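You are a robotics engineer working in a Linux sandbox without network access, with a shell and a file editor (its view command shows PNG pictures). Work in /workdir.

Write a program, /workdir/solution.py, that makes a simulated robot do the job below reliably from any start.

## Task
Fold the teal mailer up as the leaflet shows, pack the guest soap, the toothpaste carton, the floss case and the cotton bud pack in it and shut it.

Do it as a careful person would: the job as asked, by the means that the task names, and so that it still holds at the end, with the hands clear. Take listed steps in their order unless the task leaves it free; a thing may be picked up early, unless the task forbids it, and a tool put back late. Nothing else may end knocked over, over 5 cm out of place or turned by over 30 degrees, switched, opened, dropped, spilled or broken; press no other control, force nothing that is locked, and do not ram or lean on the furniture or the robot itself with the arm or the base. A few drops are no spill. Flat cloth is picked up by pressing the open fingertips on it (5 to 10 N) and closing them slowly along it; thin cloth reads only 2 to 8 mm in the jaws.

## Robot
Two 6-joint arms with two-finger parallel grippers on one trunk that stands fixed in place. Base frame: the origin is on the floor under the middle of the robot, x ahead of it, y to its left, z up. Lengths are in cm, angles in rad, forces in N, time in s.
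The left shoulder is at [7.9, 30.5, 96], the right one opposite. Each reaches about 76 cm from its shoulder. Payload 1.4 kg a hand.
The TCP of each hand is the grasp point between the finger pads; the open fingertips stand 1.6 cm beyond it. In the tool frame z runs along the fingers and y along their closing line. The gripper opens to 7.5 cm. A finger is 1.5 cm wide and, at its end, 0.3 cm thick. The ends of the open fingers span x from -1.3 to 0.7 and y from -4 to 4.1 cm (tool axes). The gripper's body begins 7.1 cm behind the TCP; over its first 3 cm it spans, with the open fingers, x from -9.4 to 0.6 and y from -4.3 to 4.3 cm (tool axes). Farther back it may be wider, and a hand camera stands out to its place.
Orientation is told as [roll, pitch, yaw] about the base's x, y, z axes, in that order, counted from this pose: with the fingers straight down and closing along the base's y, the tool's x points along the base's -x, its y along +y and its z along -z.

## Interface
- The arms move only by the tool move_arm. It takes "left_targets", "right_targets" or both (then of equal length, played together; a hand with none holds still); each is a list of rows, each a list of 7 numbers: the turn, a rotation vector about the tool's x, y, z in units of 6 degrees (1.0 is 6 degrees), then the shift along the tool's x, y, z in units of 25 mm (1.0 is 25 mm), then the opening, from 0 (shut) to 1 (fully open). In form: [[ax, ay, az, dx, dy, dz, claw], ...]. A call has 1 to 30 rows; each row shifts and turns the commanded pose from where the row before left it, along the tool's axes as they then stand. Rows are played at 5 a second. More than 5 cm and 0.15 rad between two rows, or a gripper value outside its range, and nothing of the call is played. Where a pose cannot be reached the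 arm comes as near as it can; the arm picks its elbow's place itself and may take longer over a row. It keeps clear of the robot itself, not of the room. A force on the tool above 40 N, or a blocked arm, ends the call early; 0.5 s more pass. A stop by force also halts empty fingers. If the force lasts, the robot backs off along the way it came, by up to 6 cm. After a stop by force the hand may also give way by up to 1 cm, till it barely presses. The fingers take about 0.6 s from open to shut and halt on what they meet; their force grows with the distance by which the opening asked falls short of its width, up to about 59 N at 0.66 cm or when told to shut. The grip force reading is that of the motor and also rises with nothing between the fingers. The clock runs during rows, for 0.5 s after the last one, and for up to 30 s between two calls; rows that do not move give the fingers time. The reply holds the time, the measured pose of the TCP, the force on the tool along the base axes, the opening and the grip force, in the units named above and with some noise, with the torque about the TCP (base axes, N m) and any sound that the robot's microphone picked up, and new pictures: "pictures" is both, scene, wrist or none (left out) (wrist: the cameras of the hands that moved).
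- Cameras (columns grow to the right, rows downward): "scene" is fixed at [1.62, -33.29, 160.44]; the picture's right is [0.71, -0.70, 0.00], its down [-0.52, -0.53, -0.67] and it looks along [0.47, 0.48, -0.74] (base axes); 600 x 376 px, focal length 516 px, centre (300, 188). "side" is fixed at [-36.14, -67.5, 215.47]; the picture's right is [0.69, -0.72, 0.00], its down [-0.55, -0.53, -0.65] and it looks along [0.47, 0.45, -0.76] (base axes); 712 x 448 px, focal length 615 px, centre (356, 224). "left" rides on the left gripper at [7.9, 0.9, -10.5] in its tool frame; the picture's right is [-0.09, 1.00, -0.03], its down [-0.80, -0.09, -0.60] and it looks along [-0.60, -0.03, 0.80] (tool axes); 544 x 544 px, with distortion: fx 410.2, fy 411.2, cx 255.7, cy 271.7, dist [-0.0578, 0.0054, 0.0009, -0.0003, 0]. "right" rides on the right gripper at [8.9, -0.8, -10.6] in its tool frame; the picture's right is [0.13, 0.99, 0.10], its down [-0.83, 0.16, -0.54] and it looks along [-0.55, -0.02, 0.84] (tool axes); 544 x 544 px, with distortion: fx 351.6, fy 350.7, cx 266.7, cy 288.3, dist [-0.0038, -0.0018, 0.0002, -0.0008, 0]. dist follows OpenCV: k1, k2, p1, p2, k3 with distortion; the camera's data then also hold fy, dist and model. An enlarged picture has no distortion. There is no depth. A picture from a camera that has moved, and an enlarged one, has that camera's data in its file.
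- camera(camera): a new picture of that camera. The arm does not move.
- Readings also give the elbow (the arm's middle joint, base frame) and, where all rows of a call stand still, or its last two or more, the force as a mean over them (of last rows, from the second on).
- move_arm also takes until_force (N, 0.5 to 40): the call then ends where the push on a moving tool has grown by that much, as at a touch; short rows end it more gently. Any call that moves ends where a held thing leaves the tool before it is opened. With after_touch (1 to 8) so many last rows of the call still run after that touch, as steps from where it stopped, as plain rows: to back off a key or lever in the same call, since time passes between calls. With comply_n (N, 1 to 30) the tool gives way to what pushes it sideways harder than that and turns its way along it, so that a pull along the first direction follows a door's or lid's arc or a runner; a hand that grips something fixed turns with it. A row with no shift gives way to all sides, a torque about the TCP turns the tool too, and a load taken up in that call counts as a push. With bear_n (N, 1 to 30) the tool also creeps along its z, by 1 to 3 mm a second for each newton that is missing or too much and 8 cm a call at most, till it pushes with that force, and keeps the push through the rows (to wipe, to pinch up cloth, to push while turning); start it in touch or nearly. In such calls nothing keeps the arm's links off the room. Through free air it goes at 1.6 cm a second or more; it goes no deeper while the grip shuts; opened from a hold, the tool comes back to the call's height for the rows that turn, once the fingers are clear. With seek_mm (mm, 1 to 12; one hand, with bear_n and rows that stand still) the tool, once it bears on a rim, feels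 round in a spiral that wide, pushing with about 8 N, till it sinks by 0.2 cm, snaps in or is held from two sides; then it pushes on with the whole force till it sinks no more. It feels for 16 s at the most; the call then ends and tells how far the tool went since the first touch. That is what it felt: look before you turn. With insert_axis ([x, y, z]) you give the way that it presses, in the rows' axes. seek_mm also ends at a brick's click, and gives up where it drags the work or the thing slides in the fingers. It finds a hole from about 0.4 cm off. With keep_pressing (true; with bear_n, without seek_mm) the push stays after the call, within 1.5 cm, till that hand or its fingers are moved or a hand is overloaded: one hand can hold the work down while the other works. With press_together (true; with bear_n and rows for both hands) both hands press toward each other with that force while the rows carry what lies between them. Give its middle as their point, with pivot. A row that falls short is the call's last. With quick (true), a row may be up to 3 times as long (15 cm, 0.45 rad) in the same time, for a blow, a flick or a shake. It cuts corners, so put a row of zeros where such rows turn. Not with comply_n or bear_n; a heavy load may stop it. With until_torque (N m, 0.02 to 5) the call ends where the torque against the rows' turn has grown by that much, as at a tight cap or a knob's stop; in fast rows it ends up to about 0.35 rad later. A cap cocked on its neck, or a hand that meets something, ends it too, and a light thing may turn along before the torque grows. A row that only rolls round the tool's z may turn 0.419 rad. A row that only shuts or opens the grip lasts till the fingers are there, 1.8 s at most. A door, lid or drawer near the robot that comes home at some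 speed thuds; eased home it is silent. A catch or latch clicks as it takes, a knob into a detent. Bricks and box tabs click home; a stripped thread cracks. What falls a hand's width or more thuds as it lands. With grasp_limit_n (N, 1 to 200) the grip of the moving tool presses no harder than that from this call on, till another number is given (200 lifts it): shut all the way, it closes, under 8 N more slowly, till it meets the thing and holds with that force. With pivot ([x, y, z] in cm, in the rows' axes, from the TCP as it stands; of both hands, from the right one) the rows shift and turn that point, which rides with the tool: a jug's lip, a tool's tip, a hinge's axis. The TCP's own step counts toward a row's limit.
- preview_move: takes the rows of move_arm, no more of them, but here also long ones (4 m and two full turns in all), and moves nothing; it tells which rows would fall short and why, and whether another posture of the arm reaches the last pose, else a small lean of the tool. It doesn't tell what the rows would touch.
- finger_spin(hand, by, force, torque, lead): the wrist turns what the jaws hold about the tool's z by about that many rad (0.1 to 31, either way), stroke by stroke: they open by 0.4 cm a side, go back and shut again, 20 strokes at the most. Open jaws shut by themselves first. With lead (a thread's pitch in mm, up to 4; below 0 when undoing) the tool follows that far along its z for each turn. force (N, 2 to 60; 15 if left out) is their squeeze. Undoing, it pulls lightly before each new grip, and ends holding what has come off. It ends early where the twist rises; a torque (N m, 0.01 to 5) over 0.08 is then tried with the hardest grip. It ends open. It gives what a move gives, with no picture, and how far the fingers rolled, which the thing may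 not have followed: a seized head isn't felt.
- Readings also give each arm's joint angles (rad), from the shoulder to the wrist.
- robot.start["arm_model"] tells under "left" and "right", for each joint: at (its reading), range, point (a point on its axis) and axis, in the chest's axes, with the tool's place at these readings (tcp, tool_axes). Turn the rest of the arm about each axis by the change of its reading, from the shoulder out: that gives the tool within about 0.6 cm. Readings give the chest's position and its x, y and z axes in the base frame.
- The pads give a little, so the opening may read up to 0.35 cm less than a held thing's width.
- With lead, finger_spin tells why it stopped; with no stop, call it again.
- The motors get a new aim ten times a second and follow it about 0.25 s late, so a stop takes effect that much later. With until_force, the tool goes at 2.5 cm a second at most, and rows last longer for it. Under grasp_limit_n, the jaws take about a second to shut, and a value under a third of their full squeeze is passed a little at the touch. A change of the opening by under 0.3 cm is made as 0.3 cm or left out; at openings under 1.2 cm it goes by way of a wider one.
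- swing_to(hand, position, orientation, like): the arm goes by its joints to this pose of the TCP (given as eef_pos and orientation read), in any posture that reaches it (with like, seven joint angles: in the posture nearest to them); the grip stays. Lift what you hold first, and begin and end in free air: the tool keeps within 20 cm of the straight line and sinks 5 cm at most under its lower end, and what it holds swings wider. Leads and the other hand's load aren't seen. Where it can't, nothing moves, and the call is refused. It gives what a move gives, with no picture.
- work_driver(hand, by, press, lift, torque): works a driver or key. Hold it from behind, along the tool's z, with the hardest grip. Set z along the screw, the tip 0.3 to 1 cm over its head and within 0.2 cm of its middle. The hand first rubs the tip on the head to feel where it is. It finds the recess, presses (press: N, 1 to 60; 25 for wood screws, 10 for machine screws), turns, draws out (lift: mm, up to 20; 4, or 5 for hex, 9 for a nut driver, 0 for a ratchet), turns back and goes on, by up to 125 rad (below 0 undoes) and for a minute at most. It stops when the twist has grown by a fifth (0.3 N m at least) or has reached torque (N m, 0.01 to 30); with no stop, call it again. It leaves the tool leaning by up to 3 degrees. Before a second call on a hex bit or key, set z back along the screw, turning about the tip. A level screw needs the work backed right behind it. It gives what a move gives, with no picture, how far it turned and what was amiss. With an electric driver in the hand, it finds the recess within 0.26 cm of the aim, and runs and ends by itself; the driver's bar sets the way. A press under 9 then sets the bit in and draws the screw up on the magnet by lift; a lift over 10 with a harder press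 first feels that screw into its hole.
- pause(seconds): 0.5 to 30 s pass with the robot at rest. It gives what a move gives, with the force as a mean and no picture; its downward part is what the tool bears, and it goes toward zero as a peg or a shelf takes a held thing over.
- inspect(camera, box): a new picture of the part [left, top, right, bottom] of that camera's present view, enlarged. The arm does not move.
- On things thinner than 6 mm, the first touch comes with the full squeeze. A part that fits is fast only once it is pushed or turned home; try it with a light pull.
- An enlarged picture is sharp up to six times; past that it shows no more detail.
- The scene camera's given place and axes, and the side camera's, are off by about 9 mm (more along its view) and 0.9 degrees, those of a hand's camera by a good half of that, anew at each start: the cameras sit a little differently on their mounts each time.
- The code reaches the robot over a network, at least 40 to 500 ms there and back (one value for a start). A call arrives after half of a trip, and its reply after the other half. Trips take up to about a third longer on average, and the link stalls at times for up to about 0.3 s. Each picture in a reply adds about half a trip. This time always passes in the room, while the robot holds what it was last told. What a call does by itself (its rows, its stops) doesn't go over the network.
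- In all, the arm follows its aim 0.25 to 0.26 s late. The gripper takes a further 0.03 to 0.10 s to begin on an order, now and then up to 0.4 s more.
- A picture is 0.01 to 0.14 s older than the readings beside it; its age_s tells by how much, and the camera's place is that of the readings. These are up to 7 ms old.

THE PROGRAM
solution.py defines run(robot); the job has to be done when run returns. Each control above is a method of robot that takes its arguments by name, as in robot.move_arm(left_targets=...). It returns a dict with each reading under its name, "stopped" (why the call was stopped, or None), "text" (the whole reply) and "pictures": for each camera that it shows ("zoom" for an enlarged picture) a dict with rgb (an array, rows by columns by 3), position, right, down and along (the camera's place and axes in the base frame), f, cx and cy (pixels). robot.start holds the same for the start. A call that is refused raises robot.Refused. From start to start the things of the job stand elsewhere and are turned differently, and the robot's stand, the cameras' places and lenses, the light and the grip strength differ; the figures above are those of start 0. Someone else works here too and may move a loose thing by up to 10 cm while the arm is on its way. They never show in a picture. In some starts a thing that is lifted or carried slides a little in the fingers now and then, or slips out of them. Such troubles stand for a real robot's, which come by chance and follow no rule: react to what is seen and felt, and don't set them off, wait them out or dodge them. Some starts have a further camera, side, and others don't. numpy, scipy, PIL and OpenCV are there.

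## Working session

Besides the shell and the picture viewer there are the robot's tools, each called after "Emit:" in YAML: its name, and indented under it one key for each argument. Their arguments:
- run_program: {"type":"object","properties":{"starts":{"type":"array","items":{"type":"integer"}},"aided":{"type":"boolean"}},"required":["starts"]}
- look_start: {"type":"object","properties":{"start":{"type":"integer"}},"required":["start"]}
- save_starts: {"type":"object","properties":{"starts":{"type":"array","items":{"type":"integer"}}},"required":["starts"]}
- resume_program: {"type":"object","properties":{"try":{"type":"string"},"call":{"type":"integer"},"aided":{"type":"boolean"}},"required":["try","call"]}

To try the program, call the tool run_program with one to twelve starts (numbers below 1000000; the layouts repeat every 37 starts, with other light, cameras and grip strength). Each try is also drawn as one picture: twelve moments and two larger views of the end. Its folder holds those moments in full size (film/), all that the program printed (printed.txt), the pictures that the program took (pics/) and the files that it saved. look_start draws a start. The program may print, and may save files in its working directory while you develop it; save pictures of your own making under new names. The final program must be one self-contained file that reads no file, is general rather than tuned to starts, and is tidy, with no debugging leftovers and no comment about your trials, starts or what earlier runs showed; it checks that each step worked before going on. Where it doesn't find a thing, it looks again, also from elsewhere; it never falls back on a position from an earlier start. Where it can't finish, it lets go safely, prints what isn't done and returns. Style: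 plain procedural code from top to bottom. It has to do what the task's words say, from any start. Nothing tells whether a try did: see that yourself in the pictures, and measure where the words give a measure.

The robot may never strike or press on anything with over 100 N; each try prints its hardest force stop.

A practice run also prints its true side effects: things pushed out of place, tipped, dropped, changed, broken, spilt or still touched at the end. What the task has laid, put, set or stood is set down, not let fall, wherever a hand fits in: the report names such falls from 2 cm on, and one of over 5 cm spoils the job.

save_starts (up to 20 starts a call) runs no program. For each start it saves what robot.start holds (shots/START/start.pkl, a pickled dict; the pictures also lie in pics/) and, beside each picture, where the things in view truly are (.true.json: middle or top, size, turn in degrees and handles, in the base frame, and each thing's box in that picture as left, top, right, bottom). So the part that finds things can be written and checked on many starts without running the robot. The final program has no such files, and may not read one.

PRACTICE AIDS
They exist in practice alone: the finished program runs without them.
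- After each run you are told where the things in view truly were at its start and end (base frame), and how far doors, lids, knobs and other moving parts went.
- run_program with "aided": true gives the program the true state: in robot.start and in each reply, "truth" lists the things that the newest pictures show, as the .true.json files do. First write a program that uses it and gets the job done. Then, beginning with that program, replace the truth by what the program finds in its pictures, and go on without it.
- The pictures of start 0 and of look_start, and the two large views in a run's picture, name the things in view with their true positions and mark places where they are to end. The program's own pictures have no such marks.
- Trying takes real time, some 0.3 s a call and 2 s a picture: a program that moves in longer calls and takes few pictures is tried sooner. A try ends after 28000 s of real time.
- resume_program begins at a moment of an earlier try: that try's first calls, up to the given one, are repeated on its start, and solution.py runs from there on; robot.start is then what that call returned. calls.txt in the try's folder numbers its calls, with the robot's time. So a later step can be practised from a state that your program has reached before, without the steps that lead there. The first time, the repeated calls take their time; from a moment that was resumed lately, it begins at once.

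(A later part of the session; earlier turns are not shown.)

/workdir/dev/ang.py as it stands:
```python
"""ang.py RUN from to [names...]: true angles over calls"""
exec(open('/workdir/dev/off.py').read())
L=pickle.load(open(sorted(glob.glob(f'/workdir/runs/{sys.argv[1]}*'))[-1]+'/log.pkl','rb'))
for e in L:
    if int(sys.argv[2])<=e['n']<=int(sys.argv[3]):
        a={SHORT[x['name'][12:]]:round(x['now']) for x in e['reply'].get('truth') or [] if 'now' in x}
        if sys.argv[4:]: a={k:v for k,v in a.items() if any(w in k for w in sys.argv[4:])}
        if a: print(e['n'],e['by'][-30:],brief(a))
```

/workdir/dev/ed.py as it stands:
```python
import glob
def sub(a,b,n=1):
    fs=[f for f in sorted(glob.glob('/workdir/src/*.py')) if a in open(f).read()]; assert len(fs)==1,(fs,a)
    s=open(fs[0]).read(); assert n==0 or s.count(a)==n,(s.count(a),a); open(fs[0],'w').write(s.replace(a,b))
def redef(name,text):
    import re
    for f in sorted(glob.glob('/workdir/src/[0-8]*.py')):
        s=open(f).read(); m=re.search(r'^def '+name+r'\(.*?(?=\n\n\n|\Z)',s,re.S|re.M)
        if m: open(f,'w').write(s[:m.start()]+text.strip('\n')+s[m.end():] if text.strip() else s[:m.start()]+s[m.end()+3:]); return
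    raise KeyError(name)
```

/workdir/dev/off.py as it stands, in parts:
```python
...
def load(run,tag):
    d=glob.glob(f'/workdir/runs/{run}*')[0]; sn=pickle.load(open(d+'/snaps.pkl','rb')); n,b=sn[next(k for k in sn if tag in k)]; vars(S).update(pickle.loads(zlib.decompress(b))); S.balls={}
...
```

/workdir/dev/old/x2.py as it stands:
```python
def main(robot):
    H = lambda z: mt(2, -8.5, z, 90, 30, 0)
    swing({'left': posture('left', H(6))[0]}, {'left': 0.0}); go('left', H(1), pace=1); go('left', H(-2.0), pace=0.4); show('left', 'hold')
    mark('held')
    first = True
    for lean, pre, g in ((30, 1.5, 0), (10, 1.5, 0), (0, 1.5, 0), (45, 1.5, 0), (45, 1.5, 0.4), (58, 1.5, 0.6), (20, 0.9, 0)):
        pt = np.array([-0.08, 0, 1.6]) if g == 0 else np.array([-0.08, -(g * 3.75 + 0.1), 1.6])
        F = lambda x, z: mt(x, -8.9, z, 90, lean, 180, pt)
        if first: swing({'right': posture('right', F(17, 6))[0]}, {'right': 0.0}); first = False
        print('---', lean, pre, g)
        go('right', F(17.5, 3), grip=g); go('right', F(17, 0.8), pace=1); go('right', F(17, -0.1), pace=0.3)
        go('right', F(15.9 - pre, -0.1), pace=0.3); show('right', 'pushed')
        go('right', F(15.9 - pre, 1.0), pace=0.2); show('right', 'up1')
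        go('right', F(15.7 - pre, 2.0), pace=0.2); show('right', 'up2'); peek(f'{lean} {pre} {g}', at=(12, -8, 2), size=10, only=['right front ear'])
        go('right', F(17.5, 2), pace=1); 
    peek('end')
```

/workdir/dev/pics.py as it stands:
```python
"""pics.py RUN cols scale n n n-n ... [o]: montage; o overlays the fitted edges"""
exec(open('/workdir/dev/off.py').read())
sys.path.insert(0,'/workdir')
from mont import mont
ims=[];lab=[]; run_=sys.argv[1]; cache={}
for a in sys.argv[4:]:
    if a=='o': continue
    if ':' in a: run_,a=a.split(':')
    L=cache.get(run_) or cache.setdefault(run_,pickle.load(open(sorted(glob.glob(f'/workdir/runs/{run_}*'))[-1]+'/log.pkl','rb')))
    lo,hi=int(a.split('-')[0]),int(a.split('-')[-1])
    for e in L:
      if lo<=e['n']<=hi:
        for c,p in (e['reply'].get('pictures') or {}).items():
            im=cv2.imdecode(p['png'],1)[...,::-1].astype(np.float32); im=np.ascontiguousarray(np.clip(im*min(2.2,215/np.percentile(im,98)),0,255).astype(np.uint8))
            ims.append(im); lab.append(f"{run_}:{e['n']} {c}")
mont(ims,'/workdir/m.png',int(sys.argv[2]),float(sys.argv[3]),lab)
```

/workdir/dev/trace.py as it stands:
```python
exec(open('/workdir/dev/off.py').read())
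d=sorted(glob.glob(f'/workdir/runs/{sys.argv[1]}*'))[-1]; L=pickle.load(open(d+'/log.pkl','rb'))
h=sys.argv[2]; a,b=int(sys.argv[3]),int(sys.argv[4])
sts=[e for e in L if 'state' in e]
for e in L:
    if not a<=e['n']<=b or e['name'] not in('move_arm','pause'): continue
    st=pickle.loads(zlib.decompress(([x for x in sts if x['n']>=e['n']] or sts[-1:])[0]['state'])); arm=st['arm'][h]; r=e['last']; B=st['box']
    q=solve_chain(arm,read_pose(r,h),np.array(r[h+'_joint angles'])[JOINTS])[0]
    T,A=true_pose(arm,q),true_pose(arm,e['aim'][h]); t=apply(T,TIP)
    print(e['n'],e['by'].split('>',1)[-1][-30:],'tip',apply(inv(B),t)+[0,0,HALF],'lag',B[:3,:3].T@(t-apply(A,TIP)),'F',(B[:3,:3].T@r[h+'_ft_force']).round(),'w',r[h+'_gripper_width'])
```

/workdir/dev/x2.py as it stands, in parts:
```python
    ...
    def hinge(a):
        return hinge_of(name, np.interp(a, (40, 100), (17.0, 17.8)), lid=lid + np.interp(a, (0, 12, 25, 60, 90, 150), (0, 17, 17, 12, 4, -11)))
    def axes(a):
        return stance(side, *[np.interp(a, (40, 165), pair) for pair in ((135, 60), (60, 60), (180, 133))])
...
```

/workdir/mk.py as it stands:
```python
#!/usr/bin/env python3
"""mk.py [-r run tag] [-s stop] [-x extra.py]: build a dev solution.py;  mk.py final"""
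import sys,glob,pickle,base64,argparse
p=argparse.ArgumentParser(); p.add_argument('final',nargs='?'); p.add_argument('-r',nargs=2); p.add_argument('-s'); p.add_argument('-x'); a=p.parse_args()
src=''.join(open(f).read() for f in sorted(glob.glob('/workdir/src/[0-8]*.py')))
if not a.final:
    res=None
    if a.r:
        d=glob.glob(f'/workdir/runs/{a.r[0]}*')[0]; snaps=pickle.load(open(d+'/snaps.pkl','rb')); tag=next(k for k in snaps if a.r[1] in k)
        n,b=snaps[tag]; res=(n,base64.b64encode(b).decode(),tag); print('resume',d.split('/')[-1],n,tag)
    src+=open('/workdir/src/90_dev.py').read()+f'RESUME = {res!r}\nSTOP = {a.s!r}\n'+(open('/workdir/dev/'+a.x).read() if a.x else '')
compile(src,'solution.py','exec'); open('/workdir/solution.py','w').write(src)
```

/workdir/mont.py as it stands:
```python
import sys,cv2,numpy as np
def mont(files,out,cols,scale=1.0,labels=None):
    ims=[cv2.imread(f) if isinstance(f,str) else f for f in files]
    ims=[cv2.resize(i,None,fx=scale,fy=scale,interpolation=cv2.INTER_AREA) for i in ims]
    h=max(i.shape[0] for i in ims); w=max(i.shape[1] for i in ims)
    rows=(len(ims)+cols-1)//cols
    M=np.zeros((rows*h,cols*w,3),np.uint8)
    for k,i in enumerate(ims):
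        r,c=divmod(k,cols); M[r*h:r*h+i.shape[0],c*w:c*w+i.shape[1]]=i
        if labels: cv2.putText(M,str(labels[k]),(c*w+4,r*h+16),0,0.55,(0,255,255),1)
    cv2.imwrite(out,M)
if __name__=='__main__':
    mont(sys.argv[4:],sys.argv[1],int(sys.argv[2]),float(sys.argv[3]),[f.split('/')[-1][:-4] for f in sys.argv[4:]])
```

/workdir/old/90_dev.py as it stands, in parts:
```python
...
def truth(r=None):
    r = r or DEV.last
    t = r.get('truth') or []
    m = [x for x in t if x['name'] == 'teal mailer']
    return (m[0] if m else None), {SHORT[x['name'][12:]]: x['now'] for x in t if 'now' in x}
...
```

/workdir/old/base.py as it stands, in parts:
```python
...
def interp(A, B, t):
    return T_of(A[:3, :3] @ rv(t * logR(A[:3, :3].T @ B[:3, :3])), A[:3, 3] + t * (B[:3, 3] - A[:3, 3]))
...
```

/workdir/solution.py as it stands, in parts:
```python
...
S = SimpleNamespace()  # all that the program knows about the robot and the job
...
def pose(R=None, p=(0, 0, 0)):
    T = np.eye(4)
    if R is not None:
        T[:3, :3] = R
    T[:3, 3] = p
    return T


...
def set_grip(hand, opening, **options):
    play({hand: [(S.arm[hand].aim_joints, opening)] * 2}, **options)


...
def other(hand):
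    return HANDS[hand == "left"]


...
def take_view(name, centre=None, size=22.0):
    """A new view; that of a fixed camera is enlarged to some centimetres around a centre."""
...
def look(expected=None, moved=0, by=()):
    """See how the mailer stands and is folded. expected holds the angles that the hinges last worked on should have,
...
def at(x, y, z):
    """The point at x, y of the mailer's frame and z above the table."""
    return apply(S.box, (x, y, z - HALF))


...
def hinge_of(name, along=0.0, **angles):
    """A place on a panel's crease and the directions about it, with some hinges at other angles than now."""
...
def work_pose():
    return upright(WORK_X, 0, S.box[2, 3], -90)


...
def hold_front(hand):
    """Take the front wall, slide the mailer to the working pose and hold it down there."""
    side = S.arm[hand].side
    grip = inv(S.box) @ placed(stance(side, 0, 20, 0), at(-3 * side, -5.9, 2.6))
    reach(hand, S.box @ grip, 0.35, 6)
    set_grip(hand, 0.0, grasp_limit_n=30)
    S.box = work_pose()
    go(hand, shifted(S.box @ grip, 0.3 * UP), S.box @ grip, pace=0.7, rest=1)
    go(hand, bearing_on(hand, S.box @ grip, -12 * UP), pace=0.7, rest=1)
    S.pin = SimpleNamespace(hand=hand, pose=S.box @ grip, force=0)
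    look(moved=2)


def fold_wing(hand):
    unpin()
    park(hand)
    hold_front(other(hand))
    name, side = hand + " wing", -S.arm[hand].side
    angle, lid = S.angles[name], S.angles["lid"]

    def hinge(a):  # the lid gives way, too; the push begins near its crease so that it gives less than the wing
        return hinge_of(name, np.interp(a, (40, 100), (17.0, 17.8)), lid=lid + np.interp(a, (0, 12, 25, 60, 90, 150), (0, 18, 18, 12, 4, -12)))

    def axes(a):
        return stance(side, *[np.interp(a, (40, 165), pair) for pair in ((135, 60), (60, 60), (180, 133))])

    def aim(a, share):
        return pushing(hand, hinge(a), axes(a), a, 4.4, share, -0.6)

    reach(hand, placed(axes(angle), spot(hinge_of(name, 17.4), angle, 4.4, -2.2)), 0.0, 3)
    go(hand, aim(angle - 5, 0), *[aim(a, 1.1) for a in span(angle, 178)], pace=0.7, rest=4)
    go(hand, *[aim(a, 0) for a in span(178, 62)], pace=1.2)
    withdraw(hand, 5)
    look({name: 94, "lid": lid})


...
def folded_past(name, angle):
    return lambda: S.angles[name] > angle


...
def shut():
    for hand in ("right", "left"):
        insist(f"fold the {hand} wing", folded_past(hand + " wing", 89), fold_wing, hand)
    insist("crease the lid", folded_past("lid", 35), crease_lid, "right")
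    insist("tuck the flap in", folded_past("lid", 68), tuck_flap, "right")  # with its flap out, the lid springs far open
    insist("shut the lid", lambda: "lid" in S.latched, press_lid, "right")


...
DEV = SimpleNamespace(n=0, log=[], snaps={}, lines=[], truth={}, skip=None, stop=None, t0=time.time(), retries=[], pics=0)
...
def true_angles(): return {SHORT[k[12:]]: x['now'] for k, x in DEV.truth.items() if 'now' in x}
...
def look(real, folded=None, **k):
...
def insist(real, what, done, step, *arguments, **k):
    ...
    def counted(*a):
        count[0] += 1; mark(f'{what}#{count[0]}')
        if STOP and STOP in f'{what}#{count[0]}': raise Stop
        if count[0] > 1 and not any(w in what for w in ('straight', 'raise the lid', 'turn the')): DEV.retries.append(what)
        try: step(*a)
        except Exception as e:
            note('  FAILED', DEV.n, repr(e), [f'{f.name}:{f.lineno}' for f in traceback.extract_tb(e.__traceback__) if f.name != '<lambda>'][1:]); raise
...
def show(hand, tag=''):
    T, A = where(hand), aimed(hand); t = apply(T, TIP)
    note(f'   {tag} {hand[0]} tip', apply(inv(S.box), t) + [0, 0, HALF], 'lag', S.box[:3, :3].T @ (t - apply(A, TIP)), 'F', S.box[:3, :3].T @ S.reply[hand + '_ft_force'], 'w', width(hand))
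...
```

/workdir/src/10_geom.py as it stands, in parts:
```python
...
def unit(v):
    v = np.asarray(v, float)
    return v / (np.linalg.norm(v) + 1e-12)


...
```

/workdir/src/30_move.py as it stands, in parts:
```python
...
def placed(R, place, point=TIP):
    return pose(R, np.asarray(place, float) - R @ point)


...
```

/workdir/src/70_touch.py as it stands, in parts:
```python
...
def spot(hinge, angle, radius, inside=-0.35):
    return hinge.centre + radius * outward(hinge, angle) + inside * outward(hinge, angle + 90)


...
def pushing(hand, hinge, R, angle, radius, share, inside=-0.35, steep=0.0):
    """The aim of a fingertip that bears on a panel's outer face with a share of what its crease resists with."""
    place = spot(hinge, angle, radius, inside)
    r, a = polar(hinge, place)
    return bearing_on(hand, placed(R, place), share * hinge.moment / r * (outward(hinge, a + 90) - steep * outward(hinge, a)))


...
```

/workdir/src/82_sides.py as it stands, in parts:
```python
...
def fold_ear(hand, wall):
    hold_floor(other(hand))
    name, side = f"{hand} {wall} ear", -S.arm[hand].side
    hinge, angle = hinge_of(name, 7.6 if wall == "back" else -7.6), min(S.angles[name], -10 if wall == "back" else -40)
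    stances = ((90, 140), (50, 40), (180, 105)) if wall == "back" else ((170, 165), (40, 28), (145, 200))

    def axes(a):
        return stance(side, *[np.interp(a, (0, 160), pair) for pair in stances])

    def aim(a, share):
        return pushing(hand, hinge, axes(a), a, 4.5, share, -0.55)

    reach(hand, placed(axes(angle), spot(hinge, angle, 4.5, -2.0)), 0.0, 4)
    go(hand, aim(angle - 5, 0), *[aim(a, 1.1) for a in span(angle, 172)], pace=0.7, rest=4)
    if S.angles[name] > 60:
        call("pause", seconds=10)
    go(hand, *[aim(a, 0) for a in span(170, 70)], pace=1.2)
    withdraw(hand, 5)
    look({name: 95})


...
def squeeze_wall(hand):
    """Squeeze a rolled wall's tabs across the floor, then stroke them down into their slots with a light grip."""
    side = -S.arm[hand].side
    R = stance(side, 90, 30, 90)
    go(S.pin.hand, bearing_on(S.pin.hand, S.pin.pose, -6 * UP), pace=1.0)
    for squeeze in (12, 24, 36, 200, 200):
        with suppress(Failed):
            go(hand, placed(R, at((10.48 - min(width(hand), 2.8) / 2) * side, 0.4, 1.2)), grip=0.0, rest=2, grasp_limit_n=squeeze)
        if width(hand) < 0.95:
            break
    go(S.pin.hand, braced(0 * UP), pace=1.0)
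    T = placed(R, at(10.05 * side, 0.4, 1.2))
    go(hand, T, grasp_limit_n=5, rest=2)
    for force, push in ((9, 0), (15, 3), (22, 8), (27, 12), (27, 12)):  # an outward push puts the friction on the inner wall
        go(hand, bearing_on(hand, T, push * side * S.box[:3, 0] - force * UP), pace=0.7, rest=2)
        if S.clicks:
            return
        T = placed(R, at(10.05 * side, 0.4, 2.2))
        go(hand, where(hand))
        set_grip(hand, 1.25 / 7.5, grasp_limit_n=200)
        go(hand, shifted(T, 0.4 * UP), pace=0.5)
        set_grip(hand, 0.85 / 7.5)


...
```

```bash
cd /workdir && python - <<'E'
exec(open('/workdir/dev/ed.py').read())
sub("(22, 8), (27, 12), (27, 12))","(22, 6), (28, 8), (28, 8))")
E
sed -n '/fold the left back ear/,/lift the left/p;/fold the right wing/,/crease the lid/p' runs/087_start75/log.txt | cut -c1-170; python dev/trace.py 087_start75 left 351 355; python dev/ang.py 087_start75 351 356 'left front' 'left back' | cut -c1-100; echo; sed -n '/fold the right wing/,/fold the left wing/p' runs/087_start79/log.txt | cut -c1-170; echo; sed -n '/pack the floss/,/pack the cotton/p' runs/087_start47/log.txt | cut -c1-150
```

```text
== fold the left back ear#1: call 337 t=755.4
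   look[344-344] sc q0.54 at 41.4,0.2,-87 moved -0.1,0.1,0 err -0.0,-0.1,-0 RfrontE=92/89
   look[351-352] lesc q0.59 at 41.6,0.3,-88 moved -0.1,0.3,-0 err 0.2,0.0,-1 LbackE=90/92
== fold the left front ear#1: call 352 t=792.6
  !! 354 stopped in row 3 (left hand): the force on the tool passed its limit at 40 N (the readings are from after the stop); the commanded pose is now the measured one [
  FAILED 354 Failed('a move was cut short: stopped in row 3 (left hand): the force on the tool passed its limit at 40 N (the readings are from after the stop); the comman
   look[364-364] sc q0.60 at 41.4,0.2,-87 moved 0.0,-0.3,0 err 0.1,0.1,-0 front=73 back=70 lid=-12 flap=63 RfrontE=89 RbackE=89 LfrontE=-12 LbackE=92
== fold the left front ear#2: call 364 t=820.2
   look[369-369] sc q0.56 at 41.4,0.2,-87 moved -0.0,0.0,-0 err -0.0,0.0,-0 front=78/73 lid=-13/-17
   look[377-378] lesc q0.59 at 41.5,0.2,-88 moved 0.1,0.1,-0 err 0.1,0.0,-1 LfrontE=93/93
== lift the left side#1: call 378 t=861.6
== fold the right wing#1: call 581 t=1245.0
   look[587-587] sc q0.52 at 41.5,0.6,-88 moved -0.6,0.5,2 err -0.2,0.5,-0 
   look[594-595] risc q0.45 at 41.8,0.2,-89 moved 0.4,0.3,-0 err 0.1,0.1,-1 lid=-21 Rwing=92/95
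== fold the left wing#1: call 595 t=1275.6
   look[605-605] sc q0.52 at 41.4,0.4,-90 moved -0.4,0.4,0 err -0.2,0.4,-1 
   look[612-613] lesc q0.54 at 41.6,-0.0,-90 moved 0.5,0.1,0 err -0.0,-0.1,-1 lid=-21 Lwing=-1/-1
== fold the left wing#2: call 613 t=1318.2
   look[623-623] sc q0.51 at 41.5,0.3,-90 moved -0.3,0.5,-0 err -0.1,0.4,-0 Lwing=-0
   look[630-631] lesc q0.53 at 41.6,-0.1,-90 moved 0.4,0.1,0 err -0.0,-0.0,0 lid=-21 Lwing=-2/-1
== fold the left wing#3: call 631 t=1356.3
   look[641-641] sc q0.50 at 41.5,0.3,-90 moved -0.3,0.5,-0 err -0.1,0.3,-0 Lwing=-1
   look[648-649] lesc q0.53 at 41.6,-0.2,-90 moved 0.4,0.1,0 err -0.0,-0.1,0 lid=-21 Lwing=89/93
== crease the lid#1: call 649 t=1394.4
353 fold_ear>reach>travel tip [-13.95 -12.21   3.68] lag [ 0.29 -0.1   0.15] F [ 2.  2. -2.] w 0.0
354 fold_ear>reach>go tip [-12.25 -10.71   0.79] lag [-0.11 -0.08  0.33] F [ 0. -1.  0.] w 0.0
355 stand_back>let_go>go tip [-12.25 -10.71   0.79] lag [0. 0. 0.] F [-0. -0.  0.] w 0.0
351 ok>mailer_view>take_view>shoot LbackE=92 LfrontE=-10
352 ook>look>mailer_view>take_view LbackE=92 LfrontE=-10
353 fold_up>fold_ear>reach>travel LfrontE=-10
354 fold_up>fold_ear>reach>go LfrontE=-10
355 fold_up>stand_back>let_go>go LfrontE=-10
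356 _up>stand_back>let_go>set_grip LfrontE=-10

== fold the right wing#1: call 605 t=1191.1
   look[613-614] scsi q0.57 at 41.8,0.1,-90 moved -0.1,0.8,0 err 0.2,-0.1,0 
   look[621-623] riscsi q0.40 at 41.0,1.7,-90 moved -1.6,-0.8,0 err 0.8,0.3,0 lid=-18 Rwing=1/-0
== fold the right wing#2: call 623 t=1234.9
   look[633-634] scsi q0.56 at 41.2,-0.0,-90 moved 0.0,0.2,0 err 0.1,-0.2,0 Rwing=-1
   look[641-643] riscsi q0.51 at 41.3,0.2,-90 moved -0.2,0.1,0 err 0.2,0.1,0 lid=-21 Rwing=91/94
== fold the left wing#1: call 643 t=1273.9

== pack the floss case#1: call 567 t=1221.3
   look[568-571] risisc q0.53 at 42.1,1.1,-90 moved -0.0,0.0,-0 err 0.2,0.1,0 
   sight[573] False case 56.3,-40.8,-1
== pack the floss case#2: call 573 t=1230.4
   look[574-577] risisc q0.53 at 42.0,1.0,-90 moved 0.0,-0.0,0 err 0.2,0.1,0 
   sight[579] True case 56.2,-40.8,1
   sight[586] False case 66.3,-39.4,-1
== pack the floss case#3: call 586 t=1256.8
   look[587-590] risisc q0.53 at 42.0,1.1,-90 moved -0.0,0.0,-0 err 0.2,0.1,0 
   sight[592] True case 66.1,-39.4,3
   sight[601] True case 42.5,-40.9,-4 err 0.1,-0.1,-1
== pack the floss case#4: call 601 t=1286.0
   look[602-605] risisc q0.53 at 42.0,1.1,-90 moved -0.1,-0.0,0 err 0.2,0.2,0 
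   sight[607] True case 42.4,-41.0,-4 err 0.0,-0.1,-1
   look[619-622] risisc q0.53 at 42.0,1.1,-90 moved 0.0,-0.0,0 err 0.2,0.2,0 
   sight[623] True case 40.7,-3.3,90 err 0.5,0.4,1
== pack the cotton bud pack#1: call 623 t=1323.9
```

```bash
cd /workdir && python - <<'E'
exec(open('/workdir/dev/ed.py').read())
sub("""    stances = ((90, 140)""","""    level = SimpleNamespace(**vars(hinge) | {"normal": unit(hinge.normal * (1, 1, 0))})  # outside of a leaning wall, its ear's way dips to the table
    stances = ((90, 140)""")
sub("return pushing(hand, hinge, axes(a), a, 4.5, share, -0.55)","return pushing(hand, hinge if a > 0 else level, axes(a), a, 4.5, share, -0.55)")
sub("placed(axes(angle), spot(hinge, angle, 4.5, -2.0))","placed(axes(angle), spot(level, angle, 4.5, -2.0))")
E
cat dev/wing.py dev/x2.py; python dev/wing.py '087*'
```

```text
import pickle,glob,sys
for d in sorted(glob.glob(f'/workdir/runs/{sys.argv[1]}')):
    L=pickle.load(open(d+'/log.pkl','rb')); out=[]; prev=None
    for e in L:
        if 'fold_wing' in e['by'] and 'hold_front' not in e['by'] and 'unpin' not in e['by'] and 'park' not in e['by'] and 'look' not in e['by']:
            t={x['name'][12:]:x['now'] for x in e['reply'].get('truth') or [] if 'now' in x}
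            if prev and e['n']>prev+1: out.append('\n     ')
            prev=e['n']; f=lambda k:'%.0f'%t[k] if k in t else '?'
            out.append(f"{f('lid')}:{f('right lid wing')}/{f('left lid wing')}")
    print(d.split('start')[1].ljust(4),' '.join(out))
OFF=(-0.6,-0.3,-0.6)
def fold_wing(hand):
    unpin()
    park(hand)
    hold_front(other(hand))
    mark('wing ready')
    name, side = hand + " wing", -S.arm[hand].side
    angle, lid = S.angles[name], S.angles["lid"]
    S.box=S.box@pose(p=OFF)
    def hinge(a):
        return hinge_of(name, np.interp(a, (40, 100), (17.0, 17.8)), lid=lid + np.interp(a, (0, 12, 25, 60, 90, 150), (0, 17, 17, 12, 4, -11)))
    def axes(a):
        return stance(side, *[np.interp(a, (40, 165), pair) for pair in ((135, 60), (60, 60), (180, 133))])
    def aim(a, share):
        return pushing(hand, hinge(a), axes(a), a, 4.3, share, -0.6)
    reach(hand, placed(axes(angle), spot(hinge_of(name, 17.4), angle, 4.3, -2.2)), 0.0, 3)
    go(hand, aim(angle - 5, 0), pace=0.7)
    S.angles['lid']=99
    for a in span(angle, 178)[:6]:
        go(hand, aim(a, 1.1), pace=0.7); peek(f'a {a:.0f}','side',(-4,6,9),16); show(hand)
    print('\n'.join(re.sub(r'[RL](inner|rim)=\d+','',l) for l in DEV.lines[-12:]))
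    raise Stop
44   ?:0/? ?:0/? -28:147/? -35:172/? ?:95/? ?:95/? 
      ?:?/0 ?:?/0 -28:?/140 -35:?/172 ?:?/94 ?:?/94
45   ?:0/? ?:0/? -28:141/? -33:172/? ?:94/? ?:94/? 
      ?:?/0 ?:?/0 -29:?/141 -35:?/172 ?:?/94 ?:?/94
47   ?:0/? ?:0/? -26:145/? -33:172/? ?:94/? ?:94/? 
      ?:?/0 ?:?/0 -27:?/139 -33:?/172 ?:?/94 ?:?/94
49   ?:0/? ?:0/? -27:144/? -34:172/? ?:95/? ?:95/? 
      ?:?/0 ?:?/0 -27:?/137 -31:?/172 ?:?/93 ?:?/93
55   ?:0/? ?:0/? -26:142/? -33:172/? ?:95/? ?:95/? 
      ?:?/0 ?:?/0 -28:?/144 -35:?/172 ?:?/95 ?:?/95
74   ?:-0/? ?:-0/? -27:147/? -34:172/? ?:95/? ?:95/? 
      ?:?/0 ?:?/0 -27:?/140 -33:?/172 ?:?/94 ?:?/94
75   ?:0/? ?:0/? -24:148/? -31:172/? ?:95/? ?:95/? 
      ?:?/0 ?:?/0 -15:?/-1 -27:?/-1 ?:?/-1 ?:?/-1 
      ?:?/-1 ?:?/-1 -15:?/-1 -27:?/-1 ?:?/-1 ?:?/-1 
      ?:?/-1 ?:?/-1 -25:?/135 -29:?/172 ?:?/93 ?:?/93
78   
79   ?:0/? ?:0/? -20:-0/? -35:-0/? ?:-0/? ?:-0/? 
      ?:-0/? ?:-0/? -25:141/? -30:172/? ?:94/? ?:94/? 
      ?:?/0 ?:?/0 -25:?/141 -31:?/172 ?:?/94 ?:?/94
83   ?:0/? ?:0/? -27:141/? -33:172/? ?:94/? ?:93/? 
      ?:?/-0 ?:?/-0 -28:?/147 -38:?/172 ?:?/95 ?:?/95
85   
90   ?:0/? ?:0/? -28:140/? -34:172/? ?:94/? ?:94/? 
      ?:?/0 ?:?/0 -28:?/143 -35:?/172 ?:?/94 ?:?/94
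```

```bash
cd /workdir && grep -c "wing#[2-4]" runs/08[23]*/log.txt | grep -v ":0"; sed -n '/def fold_wing/,/look(/p' old/src_082/84_lid.py | tail -16; for r in 75 79; do python dev/trace.py 087_start$r $([ $r = 75 ] && echo left 606 609 || echo right 615 618); done; python dev/trace.py 087_start75 left 624 627;python dev/trace.py 087_start75 left 642 645; python dev/trace.py 087_start79 right 635 638; for r in 084 085 086; do grep -c . runs/$r*/log.txt; done; grep "peek\| tip" runs/086*/log.txt | sed 's/[RL]\(inner\|rim\)=[0-9]*//g; s/  */ /g' | cut -c1-150
```

```text
runs/082_start41/log.txt:1
runs/082_start6/log.txt:1
runs/083_start39/log.txt:1
runs/083_start48/log.txt:2
runs/083_start52/log.txt:1
    def hinge(a):
        return hinge_of(name, 17.8, lid=lid + np.interp(a, (0, 12, 60, 90, 150), (0, 12, 12, 4, -11)))

    def axes(a):
        return stance(side, *[np.interp(a, (40, 165), pair) for pair in ((135, 60), (60, 60), (180, 133))])

    def aim(a, share):
        return pushing(hand, hinge(a), axes(a), a, 4.3, share, -0.6)

    reach(hand, placed(axes(angle), spot(hinge_of(name, 17.8), angle, 4.3, -2.2)), 0.0, 3)
    go(hand, aim(angle - 5, 0), *[aim(a, 1.1) for a in span(angle, 178)], pace=0.7, rest=4)
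    if angle > 60:
        call("pause", seconds=10)
    go(hand, *[aim(a, 0) for a in span(178, 62)], pace=1.2)
    withdraw(hand, 5)
    look({name: 94})
606 fold_wing>reach>travel tip [-16.49   9.89  12.76] lag [-0.27  0.11  0.68] F [-0.  2.  0.] w 0.0
607 fold_wing>reach>go tip [-13.9    9.91  10.92] lag [-0.27  0.13  0.34] F [-0. -0.  1.] w 0.0
608 fold_wing>go tip [-5.99  6.48 13.66] lag [-0.16  0.09  0.57] F [-0. -0.  1.] w 0.0
609 fold_wing>go tip [-5.43  8.45 11.75] lag [-0.1  -0.53  0.35] F [-0. -2.  1.] w 0.0
615 fold_wing>reach>travel tip [16.24  9.64 12.19] lag [ 0.04 -0.14  0.06] F [-2. -3. -0.] w 0.0
616 fold_wing>reach>go tip [13.62 10.03 10.67] lag [0.03 0.25 0.04] F [-1. -2.  0.] w 0.0
617 fold_wing>go tip [ 5.68  6.2  13.4 ] lag [-0.14 -0.15  0.21] F [-1. -1.  0.] w 0.0
618 fold_wing>go tip [ 5.    8.73 11.97] lag [-0.33 -0.27  0.4 ] F [ 1. -2.  2.] w 0.0
624 fold_wing>reach>travel tip [-16.65   9.82  12.53] lag [-0.46 -0.03  0.48] F [ 1. -4.  0.] w 0.0
625 fold_wing>reach>go tip [-13.86   9.93  11.  ] lag [-0.26  0.08  0.45] F [-0. -1.  1.] w 0.0
626 fold_wing>go tip [-6.07  6.49 13.66] lag [-0.23  0.1   0.57] F [0. 1. 1.] w 0.0
627 fold_wing>go tip [-5.36  8.6  11.96] lag [-0.02 -0.39  0.58] F [-1. -2.  2.] w 0.0
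642 fold_wing>reach>travel tip [-16.42   9.82  12.41] lag [-0.25 -0.07  0.38] F [ 1. -4.  0.] w 0.0
643 fold_wing>reach>go tip [-13.95  10.07  10.96] lag [-0.38  0.17  0.42] F [0. 0. 0.] w 0.0
644 fold_wing>go tip [-6.28  6.26 13.53] lag [-0.45 -0.12  0.43] F [-2. -0.  1.] w 0.0
645 fold_wing>go tip [-5.28  8.68 12.19] lag [ 0.05 -0.31  0.8 ] F [-1. -3.  2.] w 0.0
635 fold_wing>reach>travel tip [16.46  9.7  12.3 ] lag [ 0.29 -0.08  0.19] F [-0. -3. -0.] w 0.0
636 fold_wing>reach>go tip [13.88  9.8  10.57] lag [ 0.31  0.02 -0.04] F [-0.  0.  0.] w 0.0
637 fold_wing>go tip [ 6.01  6.09 13.28] lag [ 0.18 -0.24  0.08] F [ 2. -1.  1.] w 0.0
638 fold_wing>go tip [ 5.1   8.64 11.97] lag [-0.22 -0.33  0.4 ] F [-0. -2.  2.] w 0.0
19
16
16
 peek[664] a 13 ([40.3, -0.4, 74.8], -90.0, 2) Lwing=10 
 l tip [-13.48 5.97 10.83] lag [-0.33 0.82 -0.53] F [-1.38 2.11 -1. ] w 0.0
 peek[666] a 24 ([40.3, -0.4, 74.8], -90.0, 2) front=91 Lwing=13 
 l tip [-13.39 5.41 11.02] lag [-0.56 1.12 -0.59] F [-2.17 3.72 -0.7 ] w 0.0
 peek[668] a 36 ([40.3, -0.4, 74.8], -90.0, 3) front=91 Lwing=22 
 l tip [-13.09 4.98 11.18] lag [-0.74 1.28 -0.71] F [-2.86 5.42 -2.7 ] w 0.0
 peek[670] a 48 ([40.3, -0.4, 74.8], -90.0, 3) front=91 Lwing=34 
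 l tip [-12.52 4.46 11.57] lag [-0.79 1.2 -0.7 ] F [-3.37 4.23 -1.5 ] w 0.0
 peek[672] a 60 ([40.3, -0.4, 74.8], -90.0, 2) Lwing=49 front=91 
 l tip [-11.68 3.98 12.09] lag [-0.66 0.99 -0.57] F [-2.69 0.92 -0.9 ] w 0.0
 peek[674] a 72 ([40.3, -0.4, 74.8], -90.0, 2) Lwing=64 front=91 
 l tip [-10.82 4.01 12.52] lag [-0.58 0.91 -0.56] F [-2.88 2.52 -2.1 ] w 0.0
```

```bash
cd /workdir && cat > dev/x4.py <<'E'
@wrapped
def play(real, tracks, **o):
    by = [f.name for f in traceback.extract_stack()]
    if 'fold_wing' in by and not {'hold_front','reach','park','unpin','withdraw'} & set(by) and len(tracks) == 1:
        (h, t), = tracks.items()
        if len(t) > 30:
            for i in range(0, 24, 3):
                real({h: t[i:i+3]}, **o); DEV.truth = {}; take_view('scene', at(-5, 6, 8), 13); take_view(h); a = true_angles(); m = DEV.truth.get('teal mailer')
                show(h, f"[{DEV.n}] lid {a.get('lid')} wing {a.get(h + ' wing')} {m and (m['centre'], m['yaw'], m['tilt'])}")
            return real({h: t[24:]}, **o)
    real(tracks, **o)
E
./mk.py -r 087_start75 'fold the left wing#1' -s 'wing#2' -x x4.py; sed -i "s/^STOP = .*/STOP = 'x'/; s/if STOP and STOP in f'{what}#{count\[0\]}'/if count[0] > 1 or 'crease the lid' in what/" solution.py
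```

```text
resume 087_start75 595 fold the left wing#1
```

Emit:
resume_program:
  try: "087_start75"
  call: 595
  aided: true

```text
start 75: the program ran to its end; ended at 1327 s after 43 calls; force stops 1, the hardest at 40 N; side effects: kit box front is still touched; picture: runs/092_start75/film.png
truly, at the start (base frame, cm): teal mailer middle [41.0, 2.6, 73.8], turned 106.0 degrees; guest soap middle [32.4, 30.6, 74.7], turned -125.0 degrees; teal mailer inside top [40.6, 2.5, 74.0], turned 106.0 degrees; toothpaste carton middle [33.4, -33.6, 74.7], turned -135.0 degrees; floss case middle [56.9, -26.4, 74.5], turned 49.0 degrees; cotton bud pack middle [34.5, 47.4, 74.6], turned 163.0 degrees; teal mailer right wall top middle [36.5, 18.8, 73.8], turned to 0.0 degrees (shut 90.0, open 0.0); teal mailer right inner wall middle [35.6, 22.0, 73.8], turned to 0.0 degrees (shut 90.0, open 0.0); teal mailer right outer wall middle [37.4, 15.6, 73.8], turned to -0.0 degrees (shut 90.0, open 0.0); teal mailer right back ear middle [29.1, 12.4, 73.8], turned to 0.0 degrees (shut 90.0, open 0.0); teal mailer right front ear middle [46.1, 17.2, 73.8], turned to -0.0 degrees (shut 90.0, open 0.0); teal mailer left lid wing middle [26.9, -13.2, 73.8], turned to 0.0 degrees (shut 90.0, open 0.0); teal mailer lid middle [23.9, -2.1, 73.8], turned to -0.0 degrees (shut 90.0, open 0.0); teal mailer right lid wing middle [20.7, 8.9, 73.8], turned to 0.0 degrees (shut 90.0, open 0.0); teal mailer back wall middle [32.3, 0.2, 73.8], turned to -0.0 degrees (shut 90.0, open 0.0); teal mailer left back ear middle [35.9, -11.9, 73.8], turned to 0.0 degrees (shut 90.0, open 0.0)
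truly, at the end (base frame, cm): teal mailer middle [41.2, 0.2, 73.8], turned -90.0 degrees; guest soap middle [43.8, 4.7, 75.0], turned 91.0 degrees; teal mailer inside top [41.6, 0.2, 74.0], turned -90.0 degrees; toothpaste carton middle [39.0, 3.3, 75.0], turned -90.0 degrees; floss case middle [39.0, -4.6, 74.8], turned -176.0 degrees; cotton bud pack middle [44.3, -3.5, 74.9], turned 90.0 degrees; teal mailer front wall middle [35.3, 0.2, 76.8], turned to 89.6 degrees (shut 90.0, open 0.0); teal mailer right front ear middle [38.0, -9.8, 76.8], turned to 89.5 degrees (shut 90.0, open 0.0); teal mailer right inner wall middle [41.3, -9.4, 76.9], turned to 89.8 degrees (shut 90.0, open 0.0); teal mailer right wall top middle [41.3, -9.8, 79.9], turned to 89.5 degrees (shut 90.0, open 0.0); teal mailer right outer wall middle [41.3, -10.1, 76.9], turned to 89.5 degrees (shut 90.0, open 0.0); teal mailer left lid wing middle [49.1, 11.8, 85.4], turned to -0.9 degrees (shut 90.0, open 0.0); teal mailer right back ear middle [44.6, -9.7, 76.8], turned to 89.5 degrees (shut 90.0, open 0.0); teal mailer left wall top middle [41.1, 10.3, 79.9], turned to 88.0 degrees (shut 90.0, open 0.0); teal mailer back wall middle [47.1, 0.3, 76.9], turned to 89.1 degrees (shut 90.0, open 0.0); teal mailer left front ear middle [37.8, 10.2, 76.8], turned to 89.5 degrees (shut 90.0, open 0.0)
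truly, parts that move: teal mailer right wall top turns from 90 (shut) to 0 (open) degrees: 0 at the start, 0 to 99.2 on the way, 89.5 at the end; teal mailer right inner wall turns from 90 (shut) to 0 (open) degrees: 0 at the start, 0 to 108.8 on the way, 89.8 at the end; teal mailer right outer wall turns from 90 (shut) to 0 (open) degrees: -0 at the start, -0 to 90.4 on the way, 89.5 at the end; teal mailer right back ear turns from 90 (shut) to 0 (open) degrees: 0 at the start, -22.6 to 168.8 on the way, 89.5 at the end; teal mailer right front ear turns from 90 (shut) to 0 (open) degrees: -0 at the start, -22.8 to 172 on the way, 89.5 at the end; teal mailer left lid wing turns from 90 (shut) to 0 (open) degrees: 0 at the start, -0.9 to 8.2 on the way, -0.9 at the end; teal mailer lid turns from 90 (shut) to 0 (open) degrees: -0 at the start, -36.5 to 10.2 on the way, -26.2 at the end; teal mailer right lid wing turns from 90 (shut) to 0 (open) degrees: 0 at the start, 0 to 172 on the way, 94.6 at the end
calls 638 pics 21 real 1011 retries []
```

```bash
cd /workdir && cut -c1-200 runs/092_start75/log.txt | sed 's/  */ /g'
```

```text
 look[596-597] risc q0.46 at 41.8,0.2,-89 moved 0.0,-0.0,-0 err 0.1,0.1,-1 
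== fold the left wing#1: call 597 t=1276.0
 look[607-607] sc q0.52 at 41.3,0.3,-90 moved -0.3,0.3,0 err -0.2,0.5,-1 
 [612] lid None wing 0.1 ([41.2, 0.2, 73.8], -89.0, 0) l tip [-13.78 7.82 10.76] lag [-0.27 0.03 0.04] F [-1.1 3.5 -0.2] w 0.0
 [615] lid None wing 8.1 ([41.2, 0.2, 73.9], -89.0, 0) l tip [-13.87 6.14 10.94] lag [-0.47 0.45 -0.06] F [-0.8 3.3 -0.7] w 0.0
 [618] lid None wing -0.9 ([41.2, 0.2, 73.8], -89.0, 0) l tip [-13.53 4.01 11.23] lag [-0.35 0.17 -0.03] F [ 0.3 -1.9 -0.8] w 0.0
 [621] lid None wing -0.9 ([41.2, 0.2, 73.8], -89.0, 0) l tip [-12.85 2.81 11.6 ] lag [-0.34 0.02 0.06] F [-1. 1.4 -1.1] w 0.0
 [624] lid None wing -0.9 ([41.2, 0.2, 73.8], -89.0, 0) l tip [-11.66 2.13 12.34] lag [-0.16 -0.05 0.28] F [-0.4 2.1 -0.7] w 0.0
 [627] lid None wing -0.9 ([41.2, 0.2, 73.8], -89.0, 0) l tip [-10.51 2.11 12.93] lag [-0.19 0.03 0.25] F [-0.1 1.1 0.7] w 0.0
 [630] lid None wing -0.9 ([41.2, 0.2, 73.8], -89.0, 0) l tip [-9.24 2.72 13.55] lag [-0.21 0.08 0.26] F [0.2 0.4 0. ] w 0.0
 [633] lid -15.1 wing -0.9 ([41.2, 0.2, 73.8], -90.0, 0) l tip [-7.98 3.54 13.87] lag [-0.21 -0.07 0.2 ] F [-0.39 4.4 -1.6 ] w 0.0
 look[637-638] lesc q0.53 at 41.5,-0.2,-90 moved 0.5,0.1,0 err -0.0,-0.0,0 lid=-21 Lwing=-2/-1
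== fold the left wing#2: call 638 t=1326.3
```

```bash
cd /workdir && python dev/pics.py 092_start75 3 0.7 611 614 617 612 615 618 && python dev/ang.py 087_start79 611 623 lid wing | cut -c1-80 && python - <<'E'
import pickle
L=pickle.load(open('/workdir/runs/087_start79/log.pkl','rb'))
for e in L:
    if 608<=e['n']<=623:
        m=[(x['centre'],x['yaw'],x['tilt']) for x in e['reply'].get('truth') or [] if x['name']=='teal mailer']; print(e['n'],m,e['last']['left_ft_force'],e['last']['left_gripper_width'],e['last']['left_eef_pos'])
E
```

```text
615 shut>fold_wing>reach>travel Rwing=0
616 shut>fold_wing>reach>go Rwing=0
617 shut>fold_wing>go Rwing=0 lid=-20
618 shut>fold_wing>go Rwing=0 lid=-35
619 shut>fold_wing>go Rwing=0
620 shut>fold_wing>withdraw>go Rwing=0
621 ok>mailer_view>take_view>shoot Rwing=0
622 ook>look>mailer_view>take_view Rwing=0
623 ook>look>mailer_view>take_view Rwing=0
608 [([41.8, 0.2, 73.8], -87.0, 0)] [0.1, -0.6, 0.7] 2.55 [36.51, 5.41, 83.52]
609 [([41.8, 0.2, 73.8], -87.0, 0)] [0.3, 0.3, 0.6] 2.55 [36.35, 3.27, 77.92]
610 [([42.1, 0.2, 73.8], -87.0, 0)] [0.0, -0.2, 0.7] 0.24 [36.28, 3.2, 77.82]
611 [([40.6, 0.2, 73.8], -89.0, 0)] [0.5, 0.2, 3.7] 0.24 [34.88, 3.31, 77.82]
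612 [([40.5, 0.2, 73.8], -90.0, 0)] [1.3, 0.4, 11.0] 0.24 [34.72, 3.48, 77.71]
613 [([40.5, 0.2, 73.8], -90.0, 0)] [1.3, 0.4, 11.0] 0.24 [34.72, 3.48, 77.71]
614 [([40.5, 0.2, 73.8], -90.0, 0)] [1.3, 0.4, 11.0] 0.24 [34.72, 3.48, 77.71]
615 [([40.5, 0.2, 73.8], -90.0, 0)] [1.1, -1.5, 11.0] 0.24 [34.7, 3.48, 77.71]
616 [([40.5, 0.2, 73.8], -90.0, 0)] [0.7, 0.1, 11.2] 0.24 [34.7, 3.48, 77.71]
617 [([39.1, 1.3, 73.8], -90.0, 0)] [0.5, -0.6, 1.9] 0.24 [33.37, 4.7, 75.8]
618 [([39.1, 1.4, 73.8], -90.0, 0)] [1.2, -0.9, 2.9] 0.24 [33.4, 4.74, 75.8]
619 [([39.1, 1.4, 73.8], -90.0, 0)] [-0.3, 0.3, 0.7] 0.24 [33.4, 4.74, 75.8]
620 [([39.1, 1.4, 73.8], -90.0, 0)] [-0.4, 1.0, 2.7] 0.24 [33.39, 4.74, 75.8]
621 [([39.1, 1.4, 73.8], -90.0, 0)] [-0.4, 1.0, 2.7] 0.24 [33.39, 4.74, 75.8]
622 [([39.1, 1.4, 73.8], -90.0, 0)] [-0.4, 1.0, 2.7] 0.24 [33.39, 4.74, 75.8]
623 [([39.1, 1.4, 73.8], -90.0, 0)] [-0.4, 1.0, 2.7] 0.24 [33.39, 4.74, 75.8]
```

View /workdir/m.png

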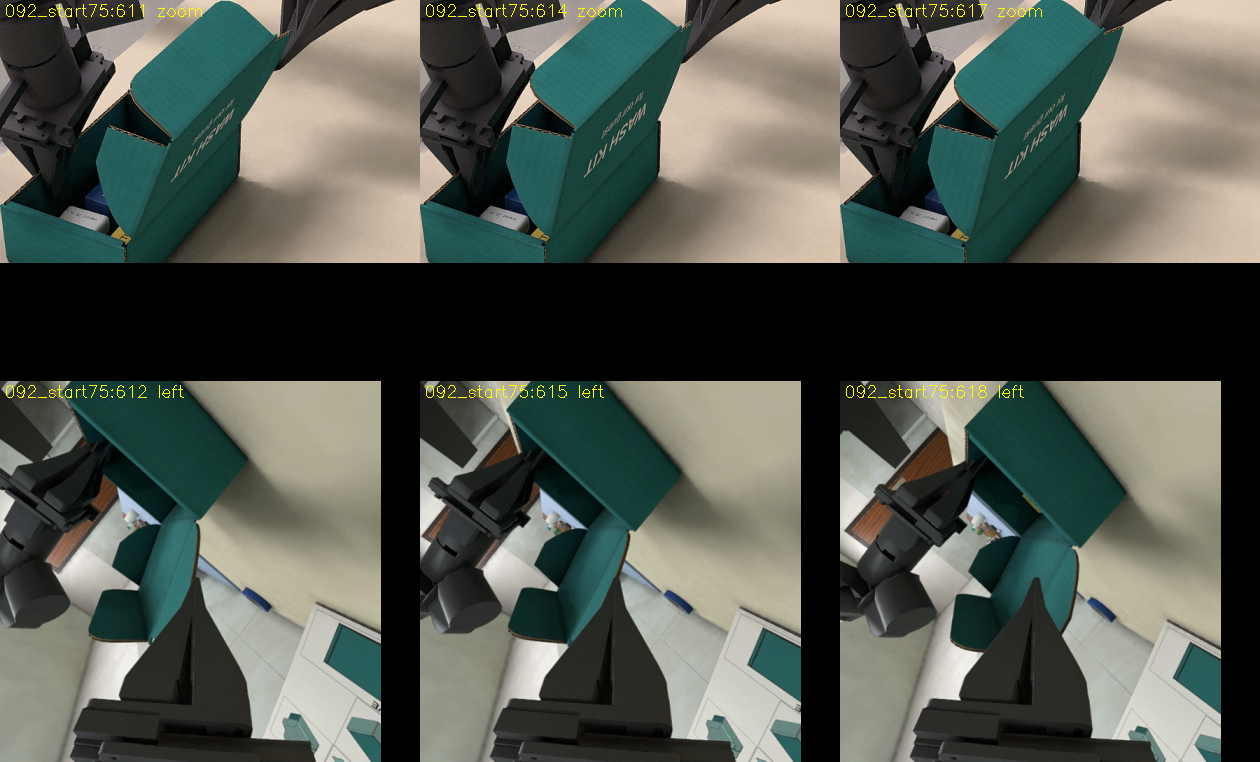

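```bash
cd /workdir && python - <<'E'
exec(open('/workdir/dev/ed.py').read())
sub("""    set_grip(hand, 0.0, grasp_limit_n=30)
    S.box = work_pose()""","""    set_grip(hand, 0.0, grasp_limit_n=50)
    S.box = work_pose()""")
sub("""force=0)
    look(moved=2)""","""force=0)
    look(moved=2, by=[other(hand)])""")
sub("return pushing(hand, hinge(a), axes(a), a, 4.4, share, -0.6)","return pushing(hand, hinge(a), axes(a), a, np.interp(a, (20, 70), (3.8, 4.4)), share, -0.6)")
sub("spot(hinge_of(name, 17.4), angle, 4.4, -2.2)","spot(hinge_of(name, 17.4), angle, 3.8, -2.2)")
sub("""folded_past(hand + " wing", 89), fold_wing, hand)""","""folded_past(hand + " wing", 89), fold_wing, hand, tries=6)""")
E
cat > dev/x4.py <<'E'
@wrapped
def hold_front(real, hand):
    real(hand); S.box = S.box @ pose(p=OFF)
@wrapped
def play(real, tracks, **o):
    by = [f.name for f in traceback.extract_stack()]
    if 'fold_wing' in by and not {'hold_front','reach','park','unpin','withdraw'} & set(by) and len(tracks) == 1:
        (h, t), = tracks.items()
        if len(t) > 30:
            out = []
            for i in range(0, 28, 4):
                real({h: t[i:i+4]}, **o); a = true_angles(); out.append(f"{a.get(h + ' wing')}")
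            real({h: t[28:]}, **o); print(OFF, *out, true_angles().get(h + ' wing'), DEV.lines[-1][17:]); raise Stop
    real(tracks, **o)
E
./mk.py -r 087_start75 'fold the left wing#1' -x x4.py; echo "OFF=(0.6,0,0.5)" >> solution.py
```

```text
resume 087_start75 595 fold the left wing#1
```

Emit:
resume_program:
  try: "087_start75"
  call: 595
  aided: true

```text
start 75: the program ran to its end; ended at 1323 s after 24 calls; force stops 0; side effects: kit box front is still touched; kit box left dust is still touched; picture: runs/093_start75/film.png
truly, at the start (base frame, cm): teal mailer middle [41.0, 2.6, 73.8], turned 106.0 degrees; guest soap middle [32.4, 30.6, 74.7], turned -125.0 degrees; teal mailer inside top [40.6, 2.5, 74.0], turned 106.0 degrees; toothpaste carton middle [33.4, -33.6, 74.7], turned -135.0 degrees; floss case middle [56.9, -26.4, 74.5], turned 49.0 degrees; cotton bud pack middle [34.5, 47.4, 74.6], turned 163.0 degrees; teal mailer right wall top middle [36.5, 18.8, 73.8], turned to 0.0 degrees (shut 90.0, open 0.0); teal mailer right inner wall middle [35.6, 22.0, 73.8], turned to 0.0 degrees (shut 90.0, open 0.0); teal mailer right outer wall middle [37.4, 15.6, 73.8], turned to -0.0 degrees (shut 90.0, open 0.0); teal mailer right back ear middle [29.1, 12.4, 73.8], turned to 0.0 degrees (shut 90.0, open 0.0); teal mailer right front ear middle [46.1, 17.2, 73.8], turned to -0.0 degrees (shut 90.0, open 0.0); teal mailer left lid wing middle [26.9, -13.2, 73.8], turned to 0.0 degrees (shut 90.0, open 0.0); teal mailer lid middle [23.9, -2.1, 73.8], turned to -0.0 degrees (shut 90.0, open 0.0); teal mailer right lid wing middle [20.7, 8.9, 73.8], turned to 0.0 degrees (shut 90.0, open 0.0); teal mailer back wall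 middle [32.3, 0.2, 73.8], turned to -0.0 degrees (shut 90.0, open 0.0); teal mailer left back ear middle [35.9, -11.9, 73.8], turned to 0.0 degrees (shut 90.0, open 0.0)
truly, at the end (base frame, cm): teal mailer middle [41.4, 0.4, 73.8], turned -89.0 degrees; guest soap middle [44.0, 4.8, 75.0], turned 91.0 degrees; teal mailer inside top [41.8, 0.4, 74.0], turned -89.0 degrees; toothpaste carton middle [39.2, 3.4, 75.0], turned -90.0 degrees; floss case middle [39.1, -4.5, 74.8], turned -176.0 degrees; cotton bud pack middle [44.5, -3.4, 74.9], turned 90.0 degrees; teal mailer left lid wing middle [50.2, 7.4, 85.1], turned to 172.0 degrees (shut 90.0, open 0.0); teal mailer front wall middle [35.4, 0.3, 76.8], turned to 89.3 degrees (shut 90.0, open 0.0); teal mailer lid middle [50.5, 0.5, 84.9], turned to -28.1 degrees (shut 90.0, open 0.0); teal mailer right front ear middle [38.1, -9.7, 76.8], turned to 89.5 degrees (shut 90.0, open 0.0); teal mailer tuck flap middle [51.5, 0.5, 91.7], turned to 75.5 degrees (shut 90.0, open 0.0); teal mailer right wall top middle [41.5, -9.6, 79.9], turned to 89.5 degrees (shut 90.0, open 0.0); teal mailer right outer wall middle [41.5, -10.0, 76.9], turned to 89.5 degrees (shut 90.0, open 0.0); teal mailer left wall top middle [41.3, 10.4, 79.9], turned to 88.0 degrees (shut 90.0, open 0.0); teal mailer back wall middle [47.4, 0.4, 76.9], turned to 87.3 degrees (shut 90.0, open 0.0); teal mailer left back ear middle [44.7, 10.4, 76.9], turned to 89.5 degrees (shut 90.0, open 0.0)
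truly, parts that move: teal mailer right wall top turns from 90 (shut) to 0 (open) degrees: 0 at the start, 0 to 89.5 on the way, 89.5 at the end; teal mailer right inner wall turns from 90 (shut) to 0 (open) degrees: 0 at the start, 0 to 89.8 on the way, 89.8 at the end; teal mailer right outer wall turns from 90 (shut) to 0 (open) degrees: -0 at the start, -0 to 89.6 on the way, 89.5 at the end; teal mailer right back ear turns from 90 (shut) to 0 (open) degrees: 0 at the start, 0 to 89.5 on the way, 89.5 at the end; teal mailer right front ear turns from 90 (shut) to 0 (open) degrees: -0 at the start, -0 to 89.5 on the way, 89.5 at the end; teal mailer left lid wing turns from 90 (shut) to 0 (open) degrees: 0 at the start, 0 to 172 on the way, 172 at the end; teal mailer lid turns from 90 (shut) to 0 (open) degrees: -0 at the start, -28.1 to -0 on the way, -28.1 at the end; teal mailer right lid wing turns from 90 (shut) to 0 (open) degrees: 0 at the start, 0 to 94.6 on the way, 94.5 at the end
(0.6, 0, 0.5) 6.1 11.3 26.7 53.0 86.8 112.5 135.9 172.0 lesc q0.51 at 41.6,0.0,-90 moved -0.0,0.6,0 err -0.1,-0.0,-1 
calls 619 pics 4 real 77 retries []
```

```bash
cd /workdir && echo "OFF=(1.1,0,0.9)" >> solution.py
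```

```text
(no output)
```

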